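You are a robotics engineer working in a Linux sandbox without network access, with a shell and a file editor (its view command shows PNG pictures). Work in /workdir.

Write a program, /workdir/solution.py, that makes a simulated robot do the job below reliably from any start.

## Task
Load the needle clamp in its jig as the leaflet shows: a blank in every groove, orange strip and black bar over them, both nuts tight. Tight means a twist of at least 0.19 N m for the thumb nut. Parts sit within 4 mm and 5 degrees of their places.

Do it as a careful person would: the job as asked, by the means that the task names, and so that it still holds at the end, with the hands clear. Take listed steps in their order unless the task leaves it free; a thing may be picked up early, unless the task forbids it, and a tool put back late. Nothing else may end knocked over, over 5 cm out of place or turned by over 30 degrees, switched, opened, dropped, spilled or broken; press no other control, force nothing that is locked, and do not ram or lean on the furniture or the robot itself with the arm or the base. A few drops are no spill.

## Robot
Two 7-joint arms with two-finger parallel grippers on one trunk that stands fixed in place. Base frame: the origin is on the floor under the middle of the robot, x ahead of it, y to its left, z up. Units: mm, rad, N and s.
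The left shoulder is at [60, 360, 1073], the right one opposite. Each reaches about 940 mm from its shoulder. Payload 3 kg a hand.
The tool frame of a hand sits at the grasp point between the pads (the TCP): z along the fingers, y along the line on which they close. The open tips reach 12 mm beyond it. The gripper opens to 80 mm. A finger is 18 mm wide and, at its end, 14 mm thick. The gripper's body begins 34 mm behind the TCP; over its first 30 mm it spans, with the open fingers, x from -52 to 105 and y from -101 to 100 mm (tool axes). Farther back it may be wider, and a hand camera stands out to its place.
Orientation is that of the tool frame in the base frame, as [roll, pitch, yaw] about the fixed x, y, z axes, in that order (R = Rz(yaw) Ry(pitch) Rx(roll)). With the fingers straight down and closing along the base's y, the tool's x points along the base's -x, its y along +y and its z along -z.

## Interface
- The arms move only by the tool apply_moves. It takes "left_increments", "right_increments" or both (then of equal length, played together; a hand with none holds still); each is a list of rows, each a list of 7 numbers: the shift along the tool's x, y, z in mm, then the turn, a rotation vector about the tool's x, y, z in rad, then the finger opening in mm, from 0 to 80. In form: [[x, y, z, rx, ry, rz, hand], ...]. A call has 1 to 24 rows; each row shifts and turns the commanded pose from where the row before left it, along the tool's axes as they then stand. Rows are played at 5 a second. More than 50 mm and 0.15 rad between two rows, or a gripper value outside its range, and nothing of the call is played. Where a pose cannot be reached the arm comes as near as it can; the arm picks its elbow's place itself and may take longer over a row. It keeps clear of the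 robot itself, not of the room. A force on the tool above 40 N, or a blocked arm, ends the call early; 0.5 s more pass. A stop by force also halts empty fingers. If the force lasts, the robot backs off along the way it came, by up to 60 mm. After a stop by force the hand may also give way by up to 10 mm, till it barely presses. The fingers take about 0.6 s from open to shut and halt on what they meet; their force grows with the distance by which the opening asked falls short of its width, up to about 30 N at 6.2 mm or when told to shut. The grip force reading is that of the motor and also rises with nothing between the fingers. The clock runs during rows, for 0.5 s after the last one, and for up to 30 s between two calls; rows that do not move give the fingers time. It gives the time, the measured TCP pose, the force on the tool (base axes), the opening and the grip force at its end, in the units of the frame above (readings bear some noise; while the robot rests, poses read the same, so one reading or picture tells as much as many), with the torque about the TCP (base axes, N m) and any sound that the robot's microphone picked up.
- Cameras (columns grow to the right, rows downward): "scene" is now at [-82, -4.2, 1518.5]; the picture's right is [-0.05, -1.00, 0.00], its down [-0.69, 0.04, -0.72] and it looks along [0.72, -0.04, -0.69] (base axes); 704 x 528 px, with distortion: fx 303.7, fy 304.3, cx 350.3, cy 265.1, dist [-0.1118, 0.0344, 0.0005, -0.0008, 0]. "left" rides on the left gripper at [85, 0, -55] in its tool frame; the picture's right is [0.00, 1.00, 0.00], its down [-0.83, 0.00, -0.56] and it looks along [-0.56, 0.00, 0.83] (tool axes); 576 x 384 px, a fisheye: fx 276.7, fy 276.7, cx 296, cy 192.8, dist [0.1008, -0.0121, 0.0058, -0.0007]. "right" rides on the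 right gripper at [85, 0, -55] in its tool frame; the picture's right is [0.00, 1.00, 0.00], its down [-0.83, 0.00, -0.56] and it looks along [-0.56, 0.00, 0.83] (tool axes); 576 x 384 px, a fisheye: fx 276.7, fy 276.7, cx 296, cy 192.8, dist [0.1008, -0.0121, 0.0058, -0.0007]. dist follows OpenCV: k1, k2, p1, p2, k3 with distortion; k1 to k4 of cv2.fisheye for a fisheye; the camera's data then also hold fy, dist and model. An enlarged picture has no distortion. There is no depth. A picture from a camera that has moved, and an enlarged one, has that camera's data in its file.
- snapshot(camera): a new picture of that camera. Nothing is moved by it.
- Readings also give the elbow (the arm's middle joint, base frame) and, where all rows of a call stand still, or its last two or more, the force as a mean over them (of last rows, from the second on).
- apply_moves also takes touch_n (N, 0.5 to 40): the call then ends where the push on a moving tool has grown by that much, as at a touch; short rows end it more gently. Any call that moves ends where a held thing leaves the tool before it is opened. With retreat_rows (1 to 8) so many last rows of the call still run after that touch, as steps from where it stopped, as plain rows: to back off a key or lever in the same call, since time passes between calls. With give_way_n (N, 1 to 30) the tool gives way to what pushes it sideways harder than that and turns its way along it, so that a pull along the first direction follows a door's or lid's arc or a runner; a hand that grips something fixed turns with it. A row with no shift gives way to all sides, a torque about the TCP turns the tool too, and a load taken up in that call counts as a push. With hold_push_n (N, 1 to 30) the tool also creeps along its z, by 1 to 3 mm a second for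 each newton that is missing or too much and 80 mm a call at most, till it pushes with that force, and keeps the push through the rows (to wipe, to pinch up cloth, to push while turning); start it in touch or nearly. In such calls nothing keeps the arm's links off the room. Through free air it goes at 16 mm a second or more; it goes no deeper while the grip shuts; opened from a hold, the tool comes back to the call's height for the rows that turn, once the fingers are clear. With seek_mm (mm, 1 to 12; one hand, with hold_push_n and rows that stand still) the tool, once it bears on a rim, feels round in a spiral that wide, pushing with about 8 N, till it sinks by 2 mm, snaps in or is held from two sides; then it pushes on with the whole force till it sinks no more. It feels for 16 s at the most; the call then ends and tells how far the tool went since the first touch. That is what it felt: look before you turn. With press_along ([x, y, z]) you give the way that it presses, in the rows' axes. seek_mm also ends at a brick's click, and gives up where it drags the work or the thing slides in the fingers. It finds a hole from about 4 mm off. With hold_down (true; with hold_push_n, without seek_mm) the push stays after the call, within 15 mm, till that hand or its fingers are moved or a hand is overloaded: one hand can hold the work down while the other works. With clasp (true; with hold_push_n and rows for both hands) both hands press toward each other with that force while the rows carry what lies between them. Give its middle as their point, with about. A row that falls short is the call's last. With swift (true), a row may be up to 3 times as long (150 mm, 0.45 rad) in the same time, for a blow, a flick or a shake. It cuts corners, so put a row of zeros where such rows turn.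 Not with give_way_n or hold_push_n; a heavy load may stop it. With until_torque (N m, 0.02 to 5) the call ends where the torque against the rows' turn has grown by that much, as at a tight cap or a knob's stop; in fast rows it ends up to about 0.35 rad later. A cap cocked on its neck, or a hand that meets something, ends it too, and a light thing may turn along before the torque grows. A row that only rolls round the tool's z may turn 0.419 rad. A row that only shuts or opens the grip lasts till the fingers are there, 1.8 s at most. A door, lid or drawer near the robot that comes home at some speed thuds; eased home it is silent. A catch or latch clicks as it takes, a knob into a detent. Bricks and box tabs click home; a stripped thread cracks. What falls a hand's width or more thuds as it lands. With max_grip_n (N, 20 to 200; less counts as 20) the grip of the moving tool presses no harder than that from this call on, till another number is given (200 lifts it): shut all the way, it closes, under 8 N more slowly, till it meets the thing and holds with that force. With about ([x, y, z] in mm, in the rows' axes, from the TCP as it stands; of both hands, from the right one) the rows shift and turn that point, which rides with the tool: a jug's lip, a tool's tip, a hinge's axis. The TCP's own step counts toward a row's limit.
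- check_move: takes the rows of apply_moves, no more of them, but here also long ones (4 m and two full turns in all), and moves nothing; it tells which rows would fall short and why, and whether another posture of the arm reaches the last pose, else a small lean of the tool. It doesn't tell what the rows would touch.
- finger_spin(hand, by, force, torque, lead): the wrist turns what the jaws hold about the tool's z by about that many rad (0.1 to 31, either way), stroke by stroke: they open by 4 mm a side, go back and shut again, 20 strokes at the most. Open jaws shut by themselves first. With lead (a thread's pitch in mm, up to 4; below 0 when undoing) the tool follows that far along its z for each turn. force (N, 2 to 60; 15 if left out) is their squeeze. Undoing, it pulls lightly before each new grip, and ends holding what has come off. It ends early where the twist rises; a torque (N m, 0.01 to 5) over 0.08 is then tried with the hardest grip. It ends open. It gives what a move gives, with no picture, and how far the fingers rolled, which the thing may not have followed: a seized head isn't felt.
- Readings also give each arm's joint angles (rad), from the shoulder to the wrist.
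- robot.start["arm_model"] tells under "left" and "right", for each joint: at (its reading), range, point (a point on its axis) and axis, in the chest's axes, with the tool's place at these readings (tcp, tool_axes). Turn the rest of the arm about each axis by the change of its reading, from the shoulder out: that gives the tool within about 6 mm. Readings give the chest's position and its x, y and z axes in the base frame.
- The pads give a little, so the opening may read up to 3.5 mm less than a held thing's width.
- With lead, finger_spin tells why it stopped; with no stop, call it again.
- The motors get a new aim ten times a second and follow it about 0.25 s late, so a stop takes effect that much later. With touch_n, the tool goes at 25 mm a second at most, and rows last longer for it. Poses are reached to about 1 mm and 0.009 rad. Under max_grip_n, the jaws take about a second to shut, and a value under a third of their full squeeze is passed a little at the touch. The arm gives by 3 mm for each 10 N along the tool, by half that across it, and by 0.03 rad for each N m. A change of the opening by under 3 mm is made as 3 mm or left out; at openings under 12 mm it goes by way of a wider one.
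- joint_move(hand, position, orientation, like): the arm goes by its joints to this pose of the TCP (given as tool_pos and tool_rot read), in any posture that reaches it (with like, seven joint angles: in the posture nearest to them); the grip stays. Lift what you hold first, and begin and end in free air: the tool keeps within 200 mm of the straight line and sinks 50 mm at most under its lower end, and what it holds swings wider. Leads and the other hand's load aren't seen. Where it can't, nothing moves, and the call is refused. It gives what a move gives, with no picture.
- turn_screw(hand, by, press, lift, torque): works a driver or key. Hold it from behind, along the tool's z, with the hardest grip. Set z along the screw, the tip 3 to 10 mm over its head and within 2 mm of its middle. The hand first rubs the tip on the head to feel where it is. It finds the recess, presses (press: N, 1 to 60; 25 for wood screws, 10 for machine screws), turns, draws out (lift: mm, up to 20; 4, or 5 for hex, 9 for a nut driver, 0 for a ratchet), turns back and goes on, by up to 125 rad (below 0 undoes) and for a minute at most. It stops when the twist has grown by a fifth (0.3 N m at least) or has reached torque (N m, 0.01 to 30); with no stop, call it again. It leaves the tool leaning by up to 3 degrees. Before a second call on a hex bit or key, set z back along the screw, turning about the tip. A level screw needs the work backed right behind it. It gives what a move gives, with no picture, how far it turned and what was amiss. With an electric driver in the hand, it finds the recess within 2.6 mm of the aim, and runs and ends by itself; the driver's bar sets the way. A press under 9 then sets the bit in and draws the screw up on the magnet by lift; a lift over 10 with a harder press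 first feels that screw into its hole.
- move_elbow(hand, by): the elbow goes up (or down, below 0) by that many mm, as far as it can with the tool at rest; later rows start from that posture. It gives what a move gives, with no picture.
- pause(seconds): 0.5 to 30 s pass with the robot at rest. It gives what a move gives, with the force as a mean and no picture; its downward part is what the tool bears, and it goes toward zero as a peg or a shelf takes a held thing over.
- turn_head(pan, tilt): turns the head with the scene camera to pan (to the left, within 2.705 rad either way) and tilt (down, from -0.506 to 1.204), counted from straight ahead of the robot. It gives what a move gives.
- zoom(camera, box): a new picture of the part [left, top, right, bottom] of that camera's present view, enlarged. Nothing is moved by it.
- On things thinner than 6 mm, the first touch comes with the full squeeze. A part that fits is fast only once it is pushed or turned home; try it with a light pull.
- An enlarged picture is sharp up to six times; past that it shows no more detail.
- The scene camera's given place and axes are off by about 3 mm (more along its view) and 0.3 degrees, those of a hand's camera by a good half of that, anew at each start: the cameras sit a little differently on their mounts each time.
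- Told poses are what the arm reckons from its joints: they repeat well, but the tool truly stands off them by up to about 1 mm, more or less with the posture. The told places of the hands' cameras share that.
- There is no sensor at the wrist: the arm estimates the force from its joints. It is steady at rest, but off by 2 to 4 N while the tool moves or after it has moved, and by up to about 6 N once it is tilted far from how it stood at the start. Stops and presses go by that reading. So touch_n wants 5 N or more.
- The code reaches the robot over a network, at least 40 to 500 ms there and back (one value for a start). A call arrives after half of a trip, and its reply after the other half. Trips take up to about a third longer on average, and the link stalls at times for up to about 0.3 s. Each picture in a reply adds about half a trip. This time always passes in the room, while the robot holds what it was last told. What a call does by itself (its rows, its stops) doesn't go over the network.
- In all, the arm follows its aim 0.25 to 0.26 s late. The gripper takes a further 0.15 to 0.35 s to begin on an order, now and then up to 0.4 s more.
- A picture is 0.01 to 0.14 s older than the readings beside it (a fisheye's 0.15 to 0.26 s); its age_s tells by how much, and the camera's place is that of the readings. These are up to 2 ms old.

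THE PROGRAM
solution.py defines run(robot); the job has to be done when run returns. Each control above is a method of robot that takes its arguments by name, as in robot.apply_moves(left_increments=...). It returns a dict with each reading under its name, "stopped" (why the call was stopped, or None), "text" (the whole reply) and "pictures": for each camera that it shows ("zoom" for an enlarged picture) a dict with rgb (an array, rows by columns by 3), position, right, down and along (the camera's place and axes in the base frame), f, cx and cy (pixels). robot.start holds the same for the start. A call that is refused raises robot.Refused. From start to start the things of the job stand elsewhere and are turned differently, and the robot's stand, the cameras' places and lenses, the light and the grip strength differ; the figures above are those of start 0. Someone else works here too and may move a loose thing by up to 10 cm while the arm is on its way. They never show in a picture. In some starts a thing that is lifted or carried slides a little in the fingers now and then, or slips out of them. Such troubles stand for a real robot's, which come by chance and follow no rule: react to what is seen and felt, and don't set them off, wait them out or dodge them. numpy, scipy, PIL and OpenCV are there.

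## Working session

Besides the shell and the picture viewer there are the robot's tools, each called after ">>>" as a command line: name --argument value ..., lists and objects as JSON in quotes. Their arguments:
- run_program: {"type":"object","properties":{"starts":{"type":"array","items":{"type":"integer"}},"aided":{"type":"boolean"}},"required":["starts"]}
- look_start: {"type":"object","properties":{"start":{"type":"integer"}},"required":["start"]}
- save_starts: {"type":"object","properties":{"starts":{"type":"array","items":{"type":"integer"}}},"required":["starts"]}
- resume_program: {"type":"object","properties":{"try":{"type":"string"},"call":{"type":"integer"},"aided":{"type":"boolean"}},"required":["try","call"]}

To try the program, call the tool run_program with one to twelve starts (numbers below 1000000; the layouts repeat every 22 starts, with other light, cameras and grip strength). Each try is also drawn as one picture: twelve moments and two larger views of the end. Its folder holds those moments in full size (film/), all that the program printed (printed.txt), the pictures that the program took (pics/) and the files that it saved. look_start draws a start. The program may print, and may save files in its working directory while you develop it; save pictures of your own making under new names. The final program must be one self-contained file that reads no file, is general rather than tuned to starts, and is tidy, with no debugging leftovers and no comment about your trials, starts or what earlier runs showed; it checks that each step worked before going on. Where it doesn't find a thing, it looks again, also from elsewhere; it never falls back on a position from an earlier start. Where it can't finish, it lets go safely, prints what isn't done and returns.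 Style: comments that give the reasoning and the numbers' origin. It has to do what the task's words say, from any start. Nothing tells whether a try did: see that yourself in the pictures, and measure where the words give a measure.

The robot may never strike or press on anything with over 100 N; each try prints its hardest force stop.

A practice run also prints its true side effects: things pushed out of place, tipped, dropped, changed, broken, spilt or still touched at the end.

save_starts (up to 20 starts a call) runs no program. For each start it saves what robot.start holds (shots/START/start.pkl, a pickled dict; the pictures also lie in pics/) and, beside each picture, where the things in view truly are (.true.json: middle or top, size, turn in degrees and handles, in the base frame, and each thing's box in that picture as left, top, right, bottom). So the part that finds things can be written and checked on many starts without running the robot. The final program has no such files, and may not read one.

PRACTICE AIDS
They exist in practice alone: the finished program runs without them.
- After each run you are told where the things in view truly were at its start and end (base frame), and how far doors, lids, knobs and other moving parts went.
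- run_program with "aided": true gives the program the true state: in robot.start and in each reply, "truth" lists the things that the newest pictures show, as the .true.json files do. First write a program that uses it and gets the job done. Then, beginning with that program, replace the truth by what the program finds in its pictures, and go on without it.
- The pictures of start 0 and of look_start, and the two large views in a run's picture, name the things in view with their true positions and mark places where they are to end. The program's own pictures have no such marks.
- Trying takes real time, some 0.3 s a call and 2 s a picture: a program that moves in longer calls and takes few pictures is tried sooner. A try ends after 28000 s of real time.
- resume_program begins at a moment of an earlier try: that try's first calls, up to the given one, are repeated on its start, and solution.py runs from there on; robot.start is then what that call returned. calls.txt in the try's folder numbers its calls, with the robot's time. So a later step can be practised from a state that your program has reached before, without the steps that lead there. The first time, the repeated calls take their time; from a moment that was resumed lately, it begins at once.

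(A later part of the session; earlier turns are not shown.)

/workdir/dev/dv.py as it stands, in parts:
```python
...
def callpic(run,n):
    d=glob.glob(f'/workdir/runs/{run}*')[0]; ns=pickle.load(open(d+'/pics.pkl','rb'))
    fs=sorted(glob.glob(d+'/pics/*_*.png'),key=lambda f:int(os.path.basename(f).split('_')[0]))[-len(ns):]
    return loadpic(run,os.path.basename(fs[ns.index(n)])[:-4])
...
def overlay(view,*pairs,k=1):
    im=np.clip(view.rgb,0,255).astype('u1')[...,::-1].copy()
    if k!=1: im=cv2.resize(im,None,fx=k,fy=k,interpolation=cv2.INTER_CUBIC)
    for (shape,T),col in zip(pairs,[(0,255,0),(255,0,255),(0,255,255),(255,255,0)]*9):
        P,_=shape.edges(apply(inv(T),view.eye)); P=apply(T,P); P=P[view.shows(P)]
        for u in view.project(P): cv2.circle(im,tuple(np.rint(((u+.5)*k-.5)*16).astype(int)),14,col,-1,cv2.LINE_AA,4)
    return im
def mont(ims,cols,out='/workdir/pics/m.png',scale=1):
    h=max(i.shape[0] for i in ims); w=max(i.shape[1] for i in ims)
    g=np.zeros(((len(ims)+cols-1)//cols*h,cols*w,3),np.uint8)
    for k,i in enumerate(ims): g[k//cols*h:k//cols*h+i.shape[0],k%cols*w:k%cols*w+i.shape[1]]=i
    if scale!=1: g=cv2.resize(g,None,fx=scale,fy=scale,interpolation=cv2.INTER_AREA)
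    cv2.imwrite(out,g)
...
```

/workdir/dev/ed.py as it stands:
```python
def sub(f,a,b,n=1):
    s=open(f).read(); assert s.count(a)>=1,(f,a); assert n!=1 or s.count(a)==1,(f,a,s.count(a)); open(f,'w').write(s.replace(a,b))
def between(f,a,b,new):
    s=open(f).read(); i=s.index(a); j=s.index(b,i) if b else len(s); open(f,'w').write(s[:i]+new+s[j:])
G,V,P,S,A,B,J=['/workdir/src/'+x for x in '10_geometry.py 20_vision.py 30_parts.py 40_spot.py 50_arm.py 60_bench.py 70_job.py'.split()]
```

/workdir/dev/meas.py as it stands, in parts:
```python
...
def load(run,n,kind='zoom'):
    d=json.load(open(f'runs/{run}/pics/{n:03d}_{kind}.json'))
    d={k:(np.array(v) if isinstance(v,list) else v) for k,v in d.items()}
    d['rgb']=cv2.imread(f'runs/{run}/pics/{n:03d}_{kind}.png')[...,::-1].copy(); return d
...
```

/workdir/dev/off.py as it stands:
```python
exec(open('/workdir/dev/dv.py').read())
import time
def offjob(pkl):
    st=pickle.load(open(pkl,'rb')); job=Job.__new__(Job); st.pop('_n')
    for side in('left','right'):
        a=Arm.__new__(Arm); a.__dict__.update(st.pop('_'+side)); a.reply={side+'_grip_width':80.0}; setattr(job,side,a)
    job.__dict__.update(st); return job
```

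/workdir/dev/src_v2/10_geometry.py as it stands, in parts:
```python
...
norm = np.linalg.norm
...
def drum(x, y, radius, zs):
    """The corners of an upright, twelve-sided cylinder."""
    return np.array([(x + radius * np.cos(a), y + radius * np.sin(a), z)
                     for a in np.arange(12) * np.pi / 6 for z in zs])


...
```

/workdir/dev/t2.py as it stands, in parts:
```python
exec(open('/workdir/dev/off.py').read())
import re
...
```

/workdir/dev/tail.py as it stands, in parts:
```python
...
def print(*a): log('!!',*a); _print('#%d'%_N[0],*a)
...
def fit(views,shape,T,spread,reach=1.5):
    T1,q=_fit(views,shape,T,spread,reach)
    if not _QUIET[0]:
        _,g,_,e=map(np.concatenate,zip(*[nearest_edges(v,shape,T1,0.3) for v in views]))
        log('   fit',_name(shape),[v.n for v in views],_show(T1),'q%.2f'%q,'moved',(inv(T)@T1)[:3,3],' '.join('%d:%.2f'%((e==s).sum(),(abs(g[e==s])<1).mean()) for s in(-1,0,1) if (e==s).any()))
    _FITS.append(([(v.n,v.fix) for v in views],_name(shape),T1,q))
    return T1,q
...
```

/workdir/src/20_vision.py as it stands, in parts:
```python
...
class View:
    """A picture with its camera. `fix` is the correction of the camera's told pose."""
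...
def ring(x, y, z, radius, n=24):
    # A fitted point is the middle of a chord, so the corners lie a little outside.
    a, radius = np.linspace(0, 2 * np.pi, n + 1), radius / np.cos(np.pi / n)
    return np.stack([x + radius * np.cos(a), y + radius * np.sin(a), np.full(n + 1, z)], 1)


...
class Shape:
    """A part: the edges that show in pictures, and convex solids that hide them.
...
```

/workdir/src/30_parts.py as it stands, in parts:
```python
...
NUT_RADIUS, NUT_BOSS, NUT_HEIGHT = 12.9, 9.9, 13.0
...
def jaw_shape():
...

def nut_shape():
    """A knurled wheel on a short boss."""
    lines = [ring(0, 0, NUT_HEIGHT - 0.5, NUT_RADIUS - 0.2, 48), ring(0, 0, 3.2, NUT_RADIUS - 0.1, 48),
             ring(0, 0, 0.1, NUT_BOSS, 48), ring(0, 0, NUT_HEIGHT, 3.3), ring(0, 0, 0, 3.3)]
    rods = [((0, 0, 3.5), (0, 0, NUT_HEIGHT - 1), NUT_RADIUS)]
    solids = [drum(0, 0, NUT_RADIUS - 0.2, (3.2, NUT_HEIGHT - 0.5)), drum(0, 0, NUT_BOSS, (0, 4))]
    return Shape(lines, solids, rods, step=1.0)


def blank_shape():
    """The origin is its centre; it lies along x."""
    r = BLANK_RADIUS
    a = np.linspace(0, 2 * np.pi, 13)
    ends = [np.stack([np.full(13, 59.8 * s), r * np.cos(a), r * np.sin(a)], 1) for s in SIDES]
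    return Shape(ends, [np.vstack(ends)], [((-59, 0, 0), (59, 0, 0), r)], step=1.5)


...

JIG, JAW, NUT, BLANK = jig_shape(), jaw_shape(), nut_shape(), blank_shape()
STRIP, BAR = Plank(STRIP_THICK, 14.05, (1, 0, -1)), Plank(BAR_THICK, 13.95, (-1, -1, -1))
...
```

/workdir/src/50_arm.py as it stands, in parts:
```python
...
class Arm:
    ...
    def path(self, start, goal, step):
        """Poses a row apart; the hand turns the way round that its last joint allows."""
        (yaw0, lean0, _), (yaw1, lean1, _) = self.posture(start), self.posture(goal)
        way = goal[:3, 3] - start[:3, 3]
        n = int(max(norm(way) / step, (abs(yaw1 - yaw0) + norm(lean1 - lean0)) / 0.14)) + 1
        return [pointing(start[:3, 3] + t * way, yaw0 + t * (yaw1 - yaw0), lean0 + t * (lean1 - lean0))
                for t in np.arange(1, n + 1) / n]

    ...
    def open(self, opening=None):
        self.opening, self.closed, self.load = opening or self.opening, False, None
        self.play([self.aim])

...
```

```bash
cd /workdir && grep -n '!!\|checkpoint' runs/026_start54/log.txt | tail -30; ls runs/026_start54 | head -50
```

```text
324:== checkpoint load_blank call 201 real 646 s
366:== checkpoint install_strip call 219 real 687 s
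374:!! Mishap: the strip is not where it was.
375:== checkpoint cover_blanks call 225 real 703 s
439:== checkpoint install_strip call 244 real 791 s
450:!! dropped strip near [ 750. -343.  818.]
452:!! Mishap: the strip slipped out of the right hand.
454:== checkpoint cover_blanks call 256 real 818 s
507:== checkpoint install_strip call 274 real 869 s
533:== checkpoint install_bar call 294 real 922 s
543:!! dropped bar near [ 805. -201.  818.]
545:!! Mishap: the bar slipped out of the right hand.
547:== checkpoint install_bar call 305 real 948 s
716:== checkpoint fetch_nut_nut0 call 334 real 1086 s
719:!! Mishap: the nut 0 is not where it was.
720:== checkpoint fetch_nut_nut0 call 336 real 1091 s
980:== checkpoint fetch_nut_nut1 call 355 real 1193 s
981:!! Mishap: there is no room to take the nut 1.
982:== checkpoint fetch_nut_nut1 call 355 real 1201 s
1054:!! Mishap: there is no room to take the nut 1.
1055:== checkpoint fetch_nut_nut1 call 361 real 1249 s
1129:!! Mishap: there is no room to take the nut 1.
1130:== checkpoint fetch_nut_nut1 call 368 real 1299 s
1204:!! Mishap: there is no room to take the nut 1.
1205:== checkpoint fetch_nut_nut1 call 375 real 1352 s
1273:!! Mishap: there is no room to take the nut 1.
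1274:== checkpoint fetch_nut_nut1 call 379 real 1386 s
1342:!! Mishap: there is no room to take the nut 1.
1343:!! Stopped: there is no room to take the nut 1.
1346:!! Not done: nut 0 is not in place; nut 1 is not in place; nut 0 is not tight; nut 1 is not tight.
calls.txt
film
film.png
fits.pkl
log.txt
pics
pics.pkl
printed.txt
solution.py
state_033_install_jaw.pkl
state_042_install_jaw.pkl
state_081_cover_blanks.pkl
state_081_load_blank.pkl
state_097_load_blank.pkl
state_110_load_blank.pkl
state_123_load_blank.pkl
state_136_load_blank.pkl
state_149_load_blank.pkl
state_162_load_blank.pkl
state_175_load_blank.pkl
state_188_load_blank.pkl
state_201_load_blank.pkl
state_219_install_strip.pkl
state_225_cover_blanks.pkl
state_244_install_strip.pkl
state_256_cover_blanks.pkl
state_274_install_strip.pkl
state_294_install_bar.pkl
state_305_install_bar.pkl
state_334_fetch_nut_nut0.pkl
state_336_fetch_nut_nut0.pkl
state_355_fetch_nut_nut1.pkl
state_361_fetch_nut_nut1.pkl
state_368_fetch_nut_nut1.pkl
state_375_fetch_nut_nut1.pkl
state_379_fetch_nut_nut1.pkl
```

```bash
cd /workdir && sed -n 716,1060p runs/026_start54/log.txt | grep -v 'fit NUT' | cut -c1-260 | head -70; echo; sed -n 716,730p runs/026_start54/log.txt | cut -c1-220
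```

```text
== checkpoint fetch_nut_nut0 call 334 real 1086 s
#335 t714 apply_ r rows10  -> [ 866.7 -276.6  801.1] w37.6 g0 F[-1.2 -1.6 -1.8]  q [-0.2  1.1  0.4  1.3 -1.   0.4 -2.4]
!! Mishap: the nut 0 is not where it was.
== checkpoint fetch_nut_nut0 call 336 real 1091 s
#337 t716 apply_ r rows6  -> [ 781.8 -275.3  854.5] w80.0 g0 F[-0.1 -0.8 -0.5]  q [-0.2  0.7  0.2  1.8 -1.2  0.1 -2.1]
   find_in ('nut 0', 338, True, '[ 929.84 -339.08  739.58] [ 0.  0. -0.]')
   TRUTH mp jaw [816.0, -50.0, 771.0] y-90.0 t0;  blank [776.0, -131.0, 763.0] y90.0 t155;  blank [777.0, -113.0, 763.0] y-90.0 t48;  blank [777.0, -95.0, 763.0] y-90.0 t14;  blank [776.0, -77.0, 763.0] y-90.0 t28;  blank [775.0, -59.0, 763.0] y-90.0 t54;  bla
#341 t734 apply_ r rows3  -> [ 788.5 -339.2  854. ] w80.0 g0 F[-1.3  0.5 -1.4]  q [-0.3  0.8  0.3  1.8 -1.1  0.1 -2.2]
   find_in ('nut 0', 342, True, '[ 929.76 -338.22  739.58] [ 0.  0. -0.]')
   TRUTH mp jaw [816.0, -50.0, 771.0] y-90.0 t0;  blank [776.0, -131.0, 763.0] y90.0 t155;  blank [777.0, -113.0, 763.0] y-90.0 t48;  blank [777.0, -95.0, 763.0] y-90.0 t14;  blank [776.0, -77.0, 763.0] y-90.0 t28;  blank [775.0, -59.0, 763.0] y-90.0 t54;  bla
   find_in ('nut 1', 342, True, '[ 886.18 -347.96  734.58] [  23.65    0.76 -174.77]')
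   TRUTH mp jaw [816.0, -50.0, 771.0] y-90.0 t0;  blank [776.0, -131.0, 763.0] y90.0 t155;  blank [777.0, -113.0, 763.0] y-90.0 t48;  blank [777.0, -95.0, 763.0] y-90.0 t14;  blank [776.0, -77.0, 763.0] y-90.0 t28;  blank [775.0, -59.0, 763.0] y-90.0 t54;  bla
#345 t754 apply_ r rows7  -> [ 926.4 -337.6  800.6] w37.6 g0 F[-0.4 -1.6 -0.6]  q [-0.3  1.3  0.5  0.9 -0.8  0.5 -2.8]
#347 t755 apply_ r rows2  -> [ 925.8 -339.3  779.6] w37.6 g0 F[-1.7 -1.  -0.8]  q [-0.2  1.4  0.5  0.8 -0.8  0.5 -2.8]
#348 t759 apply_ r rows17 {'touch_n': 7.0} -> [ 924.8 -338.7  755.3] w37.6 g0 F[-0.8 -1.2 -0.8]  q [-0.2  1.5  0.5  0.7 -0.8  0.5 -2.8]
#349 t760 apply_ r rows1  -> [ 924.7 -338.6  754.8] w25.1 g32 F[-0.6 -0.5 -0.7]  q [-0.2  1.5  0.5  0.7 -0.8  0.5 -2.8]
#350 t762 apply_ r rows5  -> [ 924.6 -338.9  767. ] w25.1 g32 F[-1.4 -0.4 -0.9]  q [-0.2  1.4  0.5  0.8 -0.8  0.5 -2.8]
#351 t766 apply_ r rows17  -> [631.9 -50.3 765.5] w25.1 g32 F[-1.1 -1.  -2.2]  q [ 0.3  0.8  0.2  1.9 -1.5  0.3 -1.3]
#352 t768 apply_ r rows10 {'touch_n': 7.0} -> [631.7 -49.6 754.7] w25.1 g32 F[-1.8 -0.6  0.4] stopped in row 10 (right hand): the force on the tool changed by as much as was asked; the commanded pose now lies on the row's line, as far along as the tool got q [
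#353 t769 apply_ r rows1  -> [631.8 -49.6 754.7] w38.0 g0 F[-1.6 -0.8  0.2]  q [ 0.3  0.8  0.2  1.9 -1.5  0.3 -1.3]
#354 t770 apply_ r rows3  -> [632.  -50.  799.4] w38.0 g0 F[-0.4 -0.5 -1. ]  q [ 0.2  0.7  0.2  1.9 -1.4  0.3 -1.4]
== checkpoint fetch_nut_nut1 call 355 real 1193 s
!! Mishap: there is no room to take the nut 1.
== checkpoint fetch_nut_nut1 call 355 real 1201 s
#356 t782 apply_ r rows11  -> [ 789.1 -348.8  854.2] w79.6 g0 F[-1.6 -1.6 -0.9]  q [-0.4  0.8  0.3  1.8 -1.1  0.1 -2.3]
   find_in ('nut 1', 357, True, '[ 885.86 -347.16  734.49] [-21.5    2.45 165.7 ]')
   TRUTH mp jaw [816.0, -50.0, 771.0] y-90.0 t0;  blank [776.0, -131.0, 763.0] y90.0 t155;  blank [777.0, -113.0, 763.0] y-90.0 t48;  blank [777.0, -95.0, 763.0] y-90.0 t14;  blank [776.0, -77.0, 763.0] y-90.0 t28;  blank [775.0, -59.0, 763.0] y-90.0 t54;  bla
   fit REST [359] [ 771.43 -380.34  739.58] [0.01 0.47 0.43] q0.73 moved [-0.53  0.03 -0.  ] 435:0.73
   fit REST [359] [ 771.43 -380.34  739.58] [0.01 0.47 0.43] q0.73 moved [ 0.   0.5 -0. ] 435:0.73
   fit REST [360] [ 771.41 -380.35  739.58] [0.01 0.45 0.42] q0.73 moved [ 0.12  0.45 -0.  ] 435:0.73
   fit REST [360] [ 771.41 -380.35  739.58] [0.01 0.45 0.42] q0.73 moved [ 0.   0.5 -0. ] 435:0.73
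   fit REST [361] [ 771.41 -380.39  739.58] [0.07 0.35 0.38] q0.77 moved [ 0.4   0.68 -0.  ] 434:0.76
   fit REST [361] [ 771.41 -380.39  739.58] [0.07 0.35 0.38] q0.76 moved [-0.   0.5 -0. ] 434:0.76
   find_in ('rest', 357, True, '[ 771.41 -380.39  739.58] [0.   0.   0.38]')
   TRUTH mp jaw [816.0, -50.0, 771.0] y-90.0 t0;  blank [776.0, -131.0, 763.0] y90.0 t155;  blank [777.0, -113.0, 763.0] y-90.0 t48;  blank [777.0, -95.0, 763.0] y-90.0 t14;  blank [776.0, -77.0, 763.0] y-90.0 t28;  blank [775.0, -59.0, 763.0] y-90.0 t54;  bla
!! Mishap: there is no room to take the nut 1.
== checkpoint fetch_nut_nut1 call 361 real 1249 s
#362 t808 apply_ r rows2  -> [ 788.8 -346.8  854.1] w79.6 g0 F[-0.8 -2.7 -0.6]  q [-0.4  0.8  0.3  1.8 -1.1  0.1 -2.3]

== checkpoint fetch_nut_nut0 call 334 real 1086 s
#335 t714 apply_ r rows10  -> [ 866.7 -276.6  801.1] w37.6 g0 F[-1.2 -1.6 -1.8]  q [-0.2  1.1  0.4  1.3 -1.   0.4 -2.4]
   fit NUT [336] [ 876.27 -270.66  739.58] [ 0.  0. -0.] q0.00 moved [0. 0. 0.] 183:0.00
!! Mishap: the nut 0 is not where it was.
== checkpoint fetch_nut_nut0 call 336 real 1091 s
#337 t716 apply_ r rows6  -> [ 781.8 -275.3  854.5] w80.0 g0 F[-0.1 -0.8 -0.5]  q [-0.2  0.7  0.2  1.8 -1.2  0.1 -2.1]
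   fit NUT [339] [ 860.27 -276.91  739.58] [ 0.  0. -0.] q0.00 moved [0. 0. 0.] 185:0.00
   fit NUT [339] [ 857.77 -277.91  739.58] [ 0.  0. -0.] q0.00 moved [0. 0. 0.] 185:0.00
   fit NUT [339] [ 865.29 -266.65  739.55] [0. 0. 0.] q0.00 moved [0. 0. 0.] 185:0.00
   fit NUT [339] [ 858.02 -274.65  740.46] [ 0. 30.  0.] q0.00 moved [0. 0. 0.] 196:0.00
   fit NUT [339] [ 870.25 -276.21  740.44] [-13.46  27.94  50.22] q0.00 moved [0. 0. 0.] 194:0.00
   fit NUT [339] [ 870.   -275.83  740.44] [-26.85  21.41 100.22] q0.00 moved [0. 0. 0.] 188:0.00
   fit NUT [339] [ 868.18 -286.06  740.49] [-40.09   9.15 149.63] q0.00 moved [-0.  0.  0.] 186:0.00
   fit NUT [339] [ 877.21 -270.26  740.43] [  40.09    9.15 -149.63] q0.00 moved [ 0. -0.  0.] 187:0.00
   fit NUT [339] [ 861.99 -273.48  740.46] [  26.85   21.41 -100.22] q0.00 moved [-0. -0.  0.] 188:0.00
```

View /workdir/runs/026_start54/film.png

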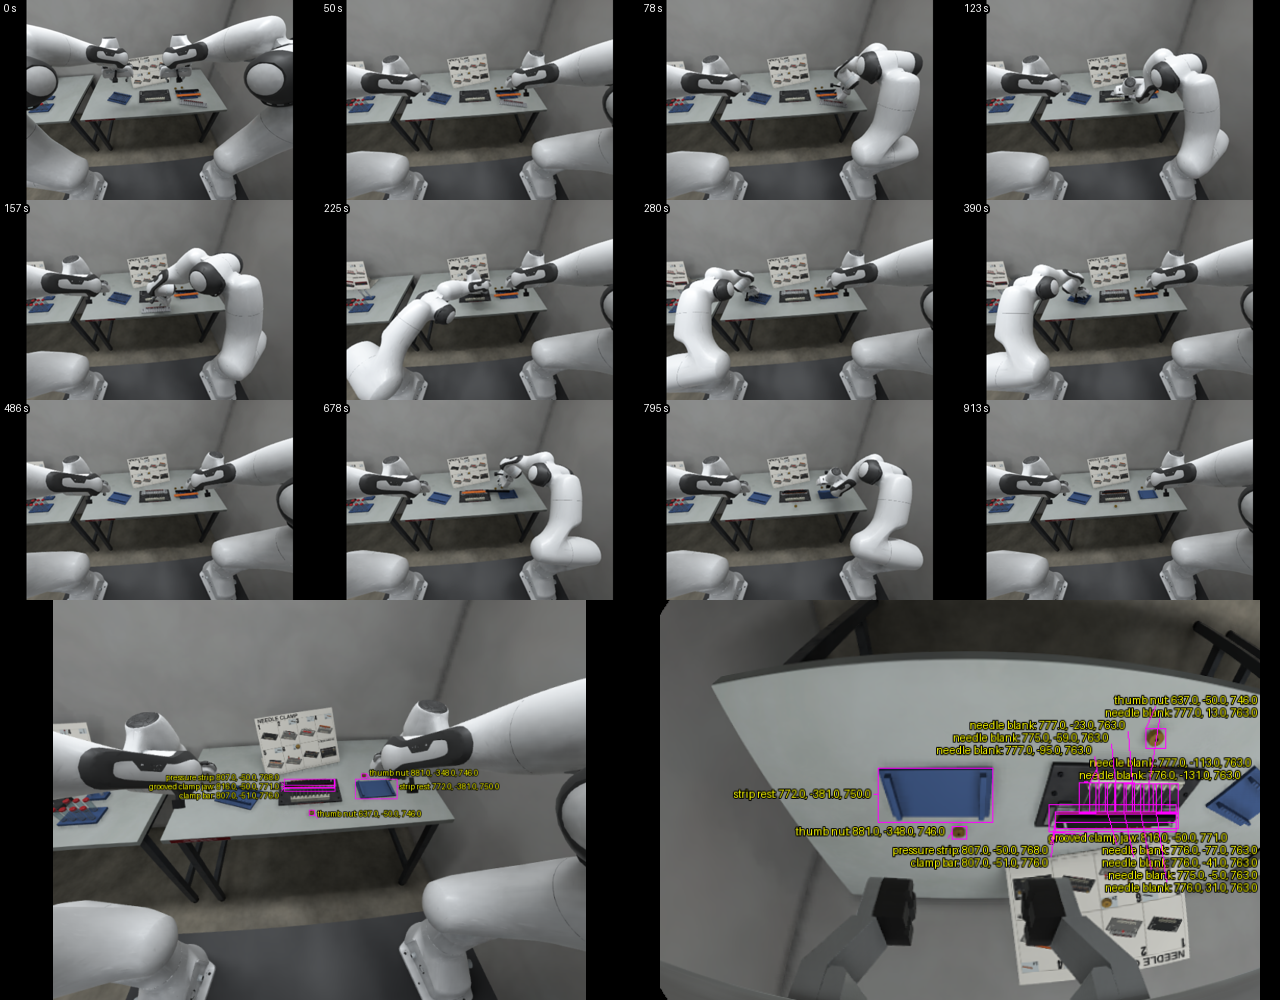

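```bash
cd /workdir && for s in 47 51 53 54 55; do echo "== $s"; grep -n "find_in ('nut\|!!.*nut" runs/026_start$s/log.txt | cut -c1-150 | head -14; done; sed -n 982,988p runs/026_start54/log.txt | cut -c1-200
```

```text
== 47
3:!! drops {'strip': (0, 1.0), 'bar': (0, 0.89), 'nut': (0, 0.71)}
48:   find_in ('nut 0', 15, True, '[ 893.65 -273.31  740.33] [ 0.  0. -0.]')
51:   find_in ('nut 1', 15, True, '[ 846.68 -296.72  740.33] [ 0.  0. -0.]')
671:!! dropped nut 0 near [634. -50. 819.]
673:!! Mishap: the nut 0 slipped out of the right hand.
917:   find_in ('nut 0', 340, True, '[ 656.51 -113.12  753.56] [-167.35   62.34    5.56]')
1160:   find_in ('nut 0', 346, True, '[ 657.03 -112.95  746.06] [-32.62 164.57   3.55]')
1162:!! Mishap: there is no room to take the nut 0.
1405:   find_in ('nut 0', 352, True, '[ 657.59 -112.9   746.45] [ -3.48 173.41   0.2 ]')
1407:!! Mishap: there is no room to take the nut 0.
1650:   find_in ('nut 0', 358, True, '[ 657.66 -112.89  746.26] [ -3.94 173.72   0.21]')
1652:!! Mishap: there is no room to take the nut 0.
1895:   find_in ('nut 0', 364, True, '[ 657.64 -112.9   746.28] [ -3.96 173.47   0.22]')
1897:!! Mishap: there is no room to take the nut 0.
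== 51
3:!! drops {'jaw': (0, 0.92), 'bar': (0, 0.51), 'blank': (0, 0.4), 'nut': (2, 0.04)}
56:   find_in ('nut 0', 15, True, '[ 915.19 -329.41  738.92] [ 0.  0. -0.]')
63:   find_in ('nut 1', 15, True, '[ 922.73 -209.75  738.92] [ 0.  0. -0.]')
502:   find_in ('nut 0', 253, True, '[ 914.28 -329.22  739.36] [ 0.  0. -0.]')
564:   find_in ('nut 1', 253, True, '[ 922.4  -210.52  739.36] [ 0.  0. -0.]')
627:!! dropped nut 0 near [638. -48. 791.]
629:!! Mishap: the nut 0 slipped out of the right hand.
755:   find_in ('nut 0', 310, True, '[637.46 -58.46 735.3 ] [  19.65    0.57 -175.58]')
817:   find_in ('nut 1', 310, True, '[ 636.38 -114.35  738.82] [0. 0. 0.]')
819:!! Mishap: there is no room to take the nut 0.
883:   find_in ('nut 0', 315, True, '[637.38 -58.89 735.32] [-18.11   2.35 164.32]')
945:   find_in ('nut 1', 315, True, '[ 636.42 -114.36  738.82] [0. 0. 0.]')
947:!! Mishap: there is no room to take the nut 0.
1011:   find_in ('nut 0', 319, True, '[637.37 -57.5  735.51] [  18.2     2.63 -162.6 ]')
== 53
3:!! drops {'jaw': (0, 0.66), 'strip': (0, 0.39), 'nut': (2, 0.57)}
52:   find_in ('nut 0', 15, True, '[ 886.49 -272.92  739.78] [ 0.  0. -0.]')
55:   find_in ('nut 1', 15, True, '[ 946.17 -334.1   739.78] [ 0.  0. -0.]')
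500:!! dropped nut 0 near [ 740. -117.  822.]
502:!! Mishap: the nut 0 slipped out of the right hand.
568:   find_in ('nut 0', 311, True, '[ 805.52 -160.19  812.37] [-0.01 67.47  0.01]')
631:!! Mishap: the nut 0 is not where it was.
695:   find_in ('nut 0', 316, True, '[ 805.7  -159.22  809.82] [-0.18 68.47  0.27]')
758:!! Mishap: the nut 0 is not where it was.
822:   find_in ('nut 0', 321, True, '[ 807.18 -158.67  807.81] [-0.04 65.78  0.06]')
885:!! Mishap: the nut 0 is not where it was.
949:   find_in ('nut 0', 326, True, '[ 807.32 -159.46  808.33] [-0.02 66.02  0.03]')
1012:!! Mishap: the nut 0 is not where it was.
1076:   find_in ('nut 0', 331, True, '[ 807.09 -158.51  809.51] [-0.13 66.17  0.2 ]')
== 54
64:   find_in ('nut 0', 17, True, '[ 873.65 -276.43  739.62] [ 0.  0. -0.]')
67:   find_in ('nut 1', 17, True, '[ 884.31 -349.14  739.62] [ 0.  0. -0.]')
625:   find_in ('nut 0', 312, True, '[ 870.27 -275.66  740.19] [ 0.  0. -0.]')
687:   find_in ('nut 1', 312, True, '[ 880.68 -347.96  740.19] [ 0.  0. -0.]')
719:!! Mishap: the nut 0 is not where it was.
842:   find_in ('nut 0', 338, True, '[ 929.84 -339.08  739.58] [ 0.  0. -0.]')
905:   find_in ('nut 0', 342, True, '[ 929.76 -338.22  739.58] [ 0.  0. -0.]')
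967:   find_in ('nut 1', 342, True, '[ 886.18 -347.96  734.58] [  23.65    0.76 -174.77]')
981:!! Mishap: there is no room to take the nut 1.
1044:   find_in ('nut 1', 357, True, '[ 885.86 -347.16  734.49] [-21.5    2.45 165.7 ]')
1054:!! Mishap: there is no room to take the nut 1.
1117:   find_in ('nut 1', 363, True, '[ 885.83 -348.93  734.65] [-21.41   2.87 163.43]')
1129:!! Mishap: there is no room to take the nut 1.
1192:   find_in ('nut 1', 370, True, '[ 886.01 -348.51  734.42] [-21.71   2.53 165.38]')
== 55
3:!! drops {'jaw': (0, 0.22), 'strip': (0, 0.03), 'bar': (0, 0.4), 'nut': (3, 0.86)}
44:   find_in ('nut 0', 15, True, '[ 876.01 -321.91  740.06] [ 0.  0. -0.]')
47:   find_in ('nut 1', 15, True, '[ 901.73 -191.79  740.06] [ 0.  0. -0.]')
542:   find_in ('nut 0', 269, True, '[ 875.25 -322.11  740.76] [ 0.  0. -0.]')
646:!! dropped nut 1 near [809.  60. 824.]
648:!! Mishap: the nut 1 slipped out of the left hand.
834:   find_in ('nut 1', 354, True, '[760.74  12.62 761.79] [ 25.41  25.49 -87.19]')
897:   find_in ('nut 1', 359, True, '[761.22  13.   761.54] [ 26.12  25.33 -89.03]')
899:!! Mishap: there is no room to take the nut 1.
963:   find_in ('nut 1', 362, True, '[761.42  12.98 761.44] [ 26.48  25.34 -89.72]')
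965:!! Mishap: there is no room to take the nut 1.
1029:   find_in ('nut 1', 365, True, '[761.36  12.99 761.64] [ 26.12  25.34 -88.99]')
1031:!! Mishap: there is no room to take the nut 1.
1095:   find_in ('nut 1', 368, True, '[761.22  13.   761.88] [ 25.97  25.47 -88.4 ]')
== checkpoint fetch_nut_nut1 call 355 real 1201 s
#356 t782 apply_ r rows11  -> [ 789.1 -348.8  854.2] w79.6 g0 F[-1.6 -1.6 -0.9]  q [-0.4  0.8  0.3  1.8 -1.1  0.1 -2.3]
   fit NUT [358] [ 881.23 -346.4   739.58] [  -0.06   -0.05 -176.33] q0.90 moved [-0.3  -0.52  0.  ] 186:0.89
   fit NUT [358] [ 881.22 -346.4   739.58] [  -0.06   -0.05 -176.33] q0.90 moved [ 0.01 -0.    0.  ] 186:0.90
   fit NUT [358] [ 884.94 -346.38  734.04] [ 0.45 -9.69 -0.03] q0.93 moved [ 2.5  -0.31 -0.32] 184:0.92
   fit NUT [358] [ 880.76 -346.66  734.64] [-1.9  26.23  0.49] q0.44 moved [ 0.78 -0.59 -0.23] 196:0.46
   fit NUT [358] [ 883.06 -349.23  732.24] [-15.08  22.22  51.43] q0.55 moved [ 2.64 -1.04 -1.93] 189:0.56
```

```bash
cd /workdir && for s in 47 51 53 54 55; do echo "== $s"; grep "TRUTH" runs/026_start$s/log.txt | tail -2 | grep -o 'mb nut[^;]*'; done; cat > dev/t3.py <<'E'
exec(open('/workdir/dev/off.py').read())
fitsheet_ims=[]
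for run,ns in (('026_start47',[347,353]),('026_start53',[311,312,313,317]),('026_start55',[360,363]),('026_start54',[358])):
    for n in ns:
        try: p=callpic(run,n)
        except Exception as e: print(run,n,e); continue
        im=p['rgb'][...,::-1].copy(); im=cv2.resize(im,(400,int(400*im.shape[0]/im.shape[1]))); cv2.putText(im,f'{run} {n}',(3,14),0,0.5,(0,255,255),1); fitsheet_ims.append(im)
mont(fitsheet_ims,3)
E
python dev/t3.py; sed -n 502,570p runs/026_start53/log.txt | grep -v 'fit NUT' | cut -c1-200;  sed -n 503,568p runs/026_start53/log.txt | tail -3 | cut -c1-200
```

```text
== 47
mb nut [845.0, -298.0, 746.0] y-90.0 t0
mb nut [656.0, -112.0, 746.0] y-99.0 t180
mb nut [845.0, -298.0, 746.0] y-90.0 t0
mb nut [656.0, -112.0, 746.0] y-99.0 t180
== 51
mb nut [637.0, -114.0, 746.0] y-96.0 t0
mb nut [635.0, -58.0, 746.0] y-83.0 t0
mb nut [637.0, -114.0, 746.0] y-96.0 t0
mb nut [635.0, -58.0, 746.0] y-83.0 t0
== 53
mb nut [569.0, -66.0, 746.0] y-100.0 t180
mb nut [637.0, -116.0, 746.0] y-98.0 t0
mb nut [569.0, -66.0, 746.0] y-100.0 t180
mb nut [637.0, -116.0, 746.0] y-98.0 t0
== 54
mb nut [637.0, -50.0, 746.0] y-95.0 t0
mb nut [881.0, -348.0, 746.0] y-75.0 t0
mb nut [637.0, -50.0, 746.0] y-95.0 t0
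mb nut [881.0, -348.0, 746.0] y-75.0 t0
== 55
mb nut [762.0, 8.0, 770.0] y-120.0 t34
mb nut [807.0, -160.0, 787.0] y-95.0 t0
mb nut [762.0, 8.0, 770.0] y-120.0 t34
mb nut [807.0, -160.0, 787.0] y-95.0 t0
026_start53 313 313 is not in list
!! Mishap: the nut 0 slipped out of the right hand.
#308 t624 apply_ r rows2  -> [ 808.2 -161.   864.8] w0.0 g22 F[ 0.  -0.9  0.1]  q [ 0.2  1.   0.1  1.1 -0.1  1.1  0.3]
== checkpoint run_down_nut0 call 308 real 886 s
== checkpoint fetch_nut_nut0 call 308 real 886 s
#309 t630 apply_ r rows24  -> [ 700.9 -161.2  859.1] w79.5 g0 F[ 1.4 -1.4  1.2]  q [ 0.   0.6  0.2  2.  -0.9  0.3 -1.3]
#310 t632 apply_ r rows10  -> [ 720.2 -162.   853.5] w79.5 g0 F[ 0.4 -1.2 -0.2]  q [ 0.1  0.6  0.1  1.9 -1.3  0.2 -1.7]
   find_in ('nut 0', 311, True, '[ 805.52 -160.19  812.37] [-0.01 67.47  0.01]')
   TRUTH mp jaw [816.0, -50.0, 771.0] y-90.0 t0;  blank [776.0, -131.0, 763.0] y-90.0 t2;  blank [776.0, -113.0, 763.0] y-90.0 t34;  blank [776.0, -95.0, 763.0] y-90.0 t12;  blank [775.0, -77.0, 763.0
#313 t647 apply_ r rows6  -> [ 813.5 -160.3  865.2] w38.0 g0 F[ 1.   0.4 -1. ]  q [-0.   1.1  0.5  0.9 -0.5  1.3 -2.7]
   fit NUT [312] [ 809.12 -160.47  823.91] [   0.1  -176.55   -4.95] q0.30 moved [ 0.03 -0.41 -1.55] 232:0.30
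   fit NUT [312] [ 805.52 -160.19  812.37] [-0.01 67.47  0.01] q0.73 moved [-0.07 -0.   -0.18] 176:0.72
   find_in ('nut 0', 311, True, '[ 805.52 -160.19  812.37] [-0.01 67.47  0.01]')
```

View /workdir/pics/m.png

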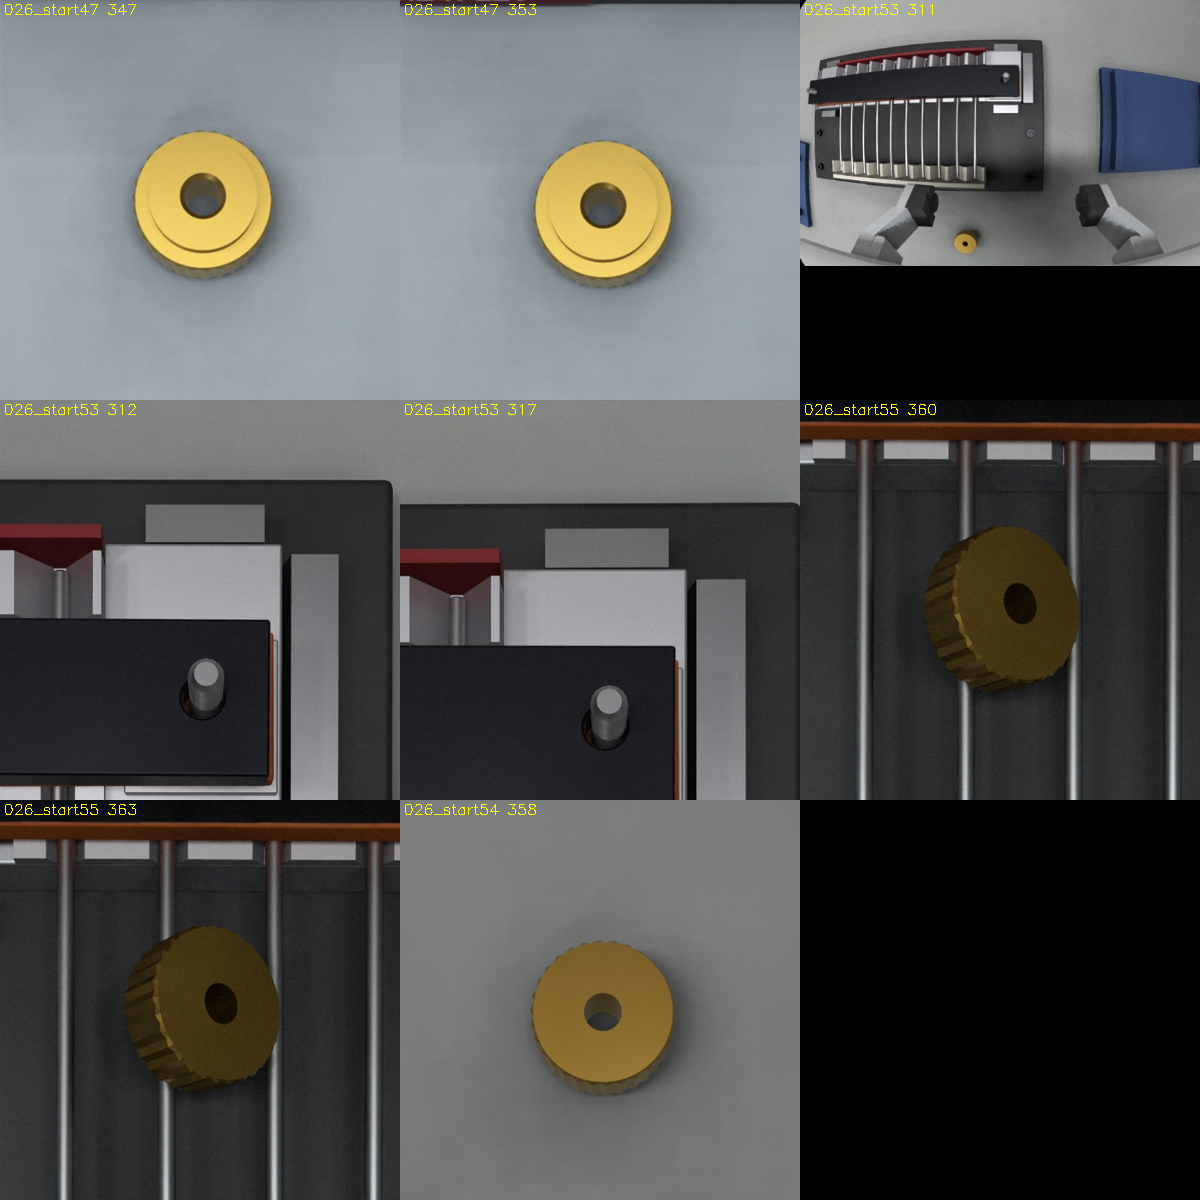

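```bash
cd /workdir && cp -r src dev/src_v3 && cat > dev/nutset.py <<'E'
"""collect (run, picture, fix, first pose, last pose) of all nut fits"""
exec(open('/workdir/dev/off.py').read())
out=[]
for d in sorted(glob.glob('/workdir/runs/02[3-6]_start*')):
    try: F=pickle.load(open(d+'/fits.pkl','rb'))
    except Exception: continue
    by={}
    for vs,nm,T,q in F:
        if nm=='NUT': by.setdefault(vs[0][0],[]).append((vs[0][1],T,q))
    for n,l in by.items(): out.append((os.path.basename(d),n,l))
pickle.dump(out,open('/workdir/dev/nutset.pkl','wb'))
import collections
print(len(out),collections.Counter((r[:3],len(l)>20) for r,n,l in out))
E
python dev/nutset.py; nproc; free -g | head -2
```

```text
342 Counter({('025', False): 145, ('024', False): 87, ('026', True): 67, ('026', False): 43})
2
               total        used        free      shared  buff/cache   available
Mem:               3           0           3           0           0           3
```

```bash
cd /workdir && cat > /tmp/e.py <<'E'
exec(open('dev/ed.py').read())
between(P,'def nut_shape():','def blank_shape():','''class Nut(Shape):
    """A knurled wheel on a short boss."""

    def __init__(self):
        lines = [ring(0, 0, NUT_HEIGHT - 0.5, NUT_RADIUS - 0.2, 48), ring(0, 0, 3.2, NUT_RADIUS - 0.1, 48),
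                 ring(0, 0, 0.1, NUT_BOSS, 48), ring(0, 0, NUT_HEIGHT, 3.3), ring(0, 0, 0, 3.3)]
        solids = [drum(0, 0, NUT_RADIUS - 0.2, (3.2, NUT_HEIGHT - 0.5)), drum(0, 0, NUT_BOSS, (0, 4))]
        super().__init__(lines, solids, [((0, 0, 3.5), (0, 0, NUT_HEIGHT - 1), NUT_RADIUS)], step=1.0)

    def could_be(self, view, points, rate, colour, change):
        # Each edge has brass on one side at least, which is twice as red as it is blue, or more.
        brass = colour[..., 0] > 1.5 * colour[..., 2] + 3
        return cv2.dilate(brass.astype(np.uint8), np.ones((1, 7))) > 0


''')
sub(P,'jaw_shape(), nut_shape(),','jaw_shape(), Nut(),')
E
python /tmp/e.py; cat > dev/t3.py <<'E'
exec(open('/workdir/dev/off.py').read())
S_=pickle.load(open('/workdir/dev/nutset.pkl','rb'))
rows=[]
for r,n,l in S_:
    if len(l)>20: continue
    fix,T,q=l[-1]
    if q<0.5: continue
    v=View(callpic(r,n),fix)
    a=fit([v],NUT,T,[1,1,0,0,0,0],0.6)
    cb=Nut.could_be; Nut.could_be=Shape.could_be; b=fit([v],NUT,T,[1,1,0,0,0,0],0.6); Nut.could_be=cb
    rows.append((r,n,q,b[1],a[1],norm((a[0]-b[0])[:3,3])))
R=np.array([x[2:] for x in rows]); print(len(R),np.percentile(R,[0,5,50,95,100],axis=0))
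for x in rows:
    if x[3]-x[4]>0.04 or x[5]>0.15: print(x[:2],np.array(x[2:]))
E
time python dev/t3.py
```

```text
202 [[0.51 0.31 0.15 0.  ]
 [0.73 0.73 0.67 0.  ]
 [0.91 0.89 0.87 0.  ]
 [0.97 0.97 0.96 0.1 ]
 [0.99 0.99 0.97 0.3 ]]
('024_start25', 236) [0.96 0.97 0.89 0.04]
('024_start25', 247) [0.94 0.95 0.9  0.04]
('024_start26', 249) [0.7  0.74 0.56 0.04]
('024_start26', 258) [0.77 0.78 0.53 0.12]
('024_start26', 260) [0.71 0.79 0.67 0.09]
('024_start26', 269) [0.73 0.73 0.48 0.13]
('024_start26', 296) [0.75 0.74 0.7  0.01]
('024_start8', 223) [0.91 0.92 0.81 0.01]
('024_start8', 232) [0.99 0.99 0.75 0.12]
('024_start8', 234) [0.9  0.9  0.7  0.09]
('024_start8', 243) [0.96 0.96 0.76 0.06]
('024_start9', 217) [0.83 0.84 0.72 0.08]
('024_start9', 226) [0.96 0.96 0.73 0.09]
('024_start9', 228) [0.93 0.91 0.78 0.14]
('024_start9', 237) [0.97 0.97 0.9  0.04]
('025_start44', 282) [0.98 0.98 0.8  0.1 ]
('025_start44', 291) [0.96 0.96 0.73 0.09]
('025_start44', 293) [0.96 0.95 0.76 0.04]
('025_start44', 302) [0.97 0.97 0.75 0.1 ]
('025_start44', 346) [0.92 0.92 0.88 0.01]
('025_start45', 272) [0.94 0.93 0.82 0.01]
('025_start45', 281) [0.97 0.98 0.79 0.06]
('025_start45', 283) [0.89 0.92 0.82 0.01]
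('025_start45', 292) [0.96 0.96 0.74 0.05]
('025_start45', 363) [0.53 0.48 0.38 0.14]
('025_start45', 365) [0.52 0.49 0.39 0.18]
('025_start46', 271) [0.94 0.94 0.83 0.04]
('025_start46', 280) [0.97 0.97 0.87 0.03]
('025_start46', 282) [0.97 0.97 0.83 0.03]
('025_start46', 291) [0.98 0.98 0.79 0.05]
('025_start46', 321) [0.51 0.51 0.48 0.3 ]
('025_start50', 273) [0.96 0.89 0.71 0.23]
('025_start50', 282) [0.97 0.97 0.78 0.07]
('025_start50', 284) [0.9  0.92 0.82 0.03]
('025_start50', 293) [0.98 0.99 0.82 0.06]
('025_start50', 308) [0.68 0.31 0.15 0.1 ]
('026_start47', 331) [0.93 0.93 0.77 0.06]
('026_start51', 286) [0.92 0.92 0.85 0.02]
('026_start51', 288) [0.88 0.89 0.8  0.01]
('026_start51', 297) [0.9  0.92 0.79 0.04]
('026_start53', 278) [0.96 0.94 0.82 0.01]
('026_start53', 287) [0.97 0.97 0.76 0.05]
('026_start53', 289) [0.9  0.89 0.67 0.07]
('026_start53', 298) [0.94 0.94 0.85 0.1 ]
('026_start54', 346) [0.9  0.89 0.71 0.05]
('026_start54', 355) [0.94 0.94 0.76 0.04]
('026_start55', 297) [0.95 0.96 0.86 0.05]
('026_start55', 306) [0.95 0.95 0.84 0.02]
('026_start55', 344) [0.87 0.86 0.82 0.03]
real	0m13.288s
user	0m12.756s
sys	0m0.435s
```

```bash
cd /workdir && cat > dev/t4.py <<'E'
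exec(open('/workdir/dev/off.py').read())
S_=pickle.load(open('/workdir/dev/nutset.pkl','rb')); ims=[]
for r,n,l in S_:
    if (r,n) in (('024_start26', 269),('025_start44', 291),('024_start8', 232)):
        fix,T,q=l[-1]; v=View(callpic(r,n),fix); ims.append(cv2.resize(overlay(v,(NUT,T)),(400,400)))
mont(ims,3)
E
python dev/t4.py
```

```text
(no output)
```

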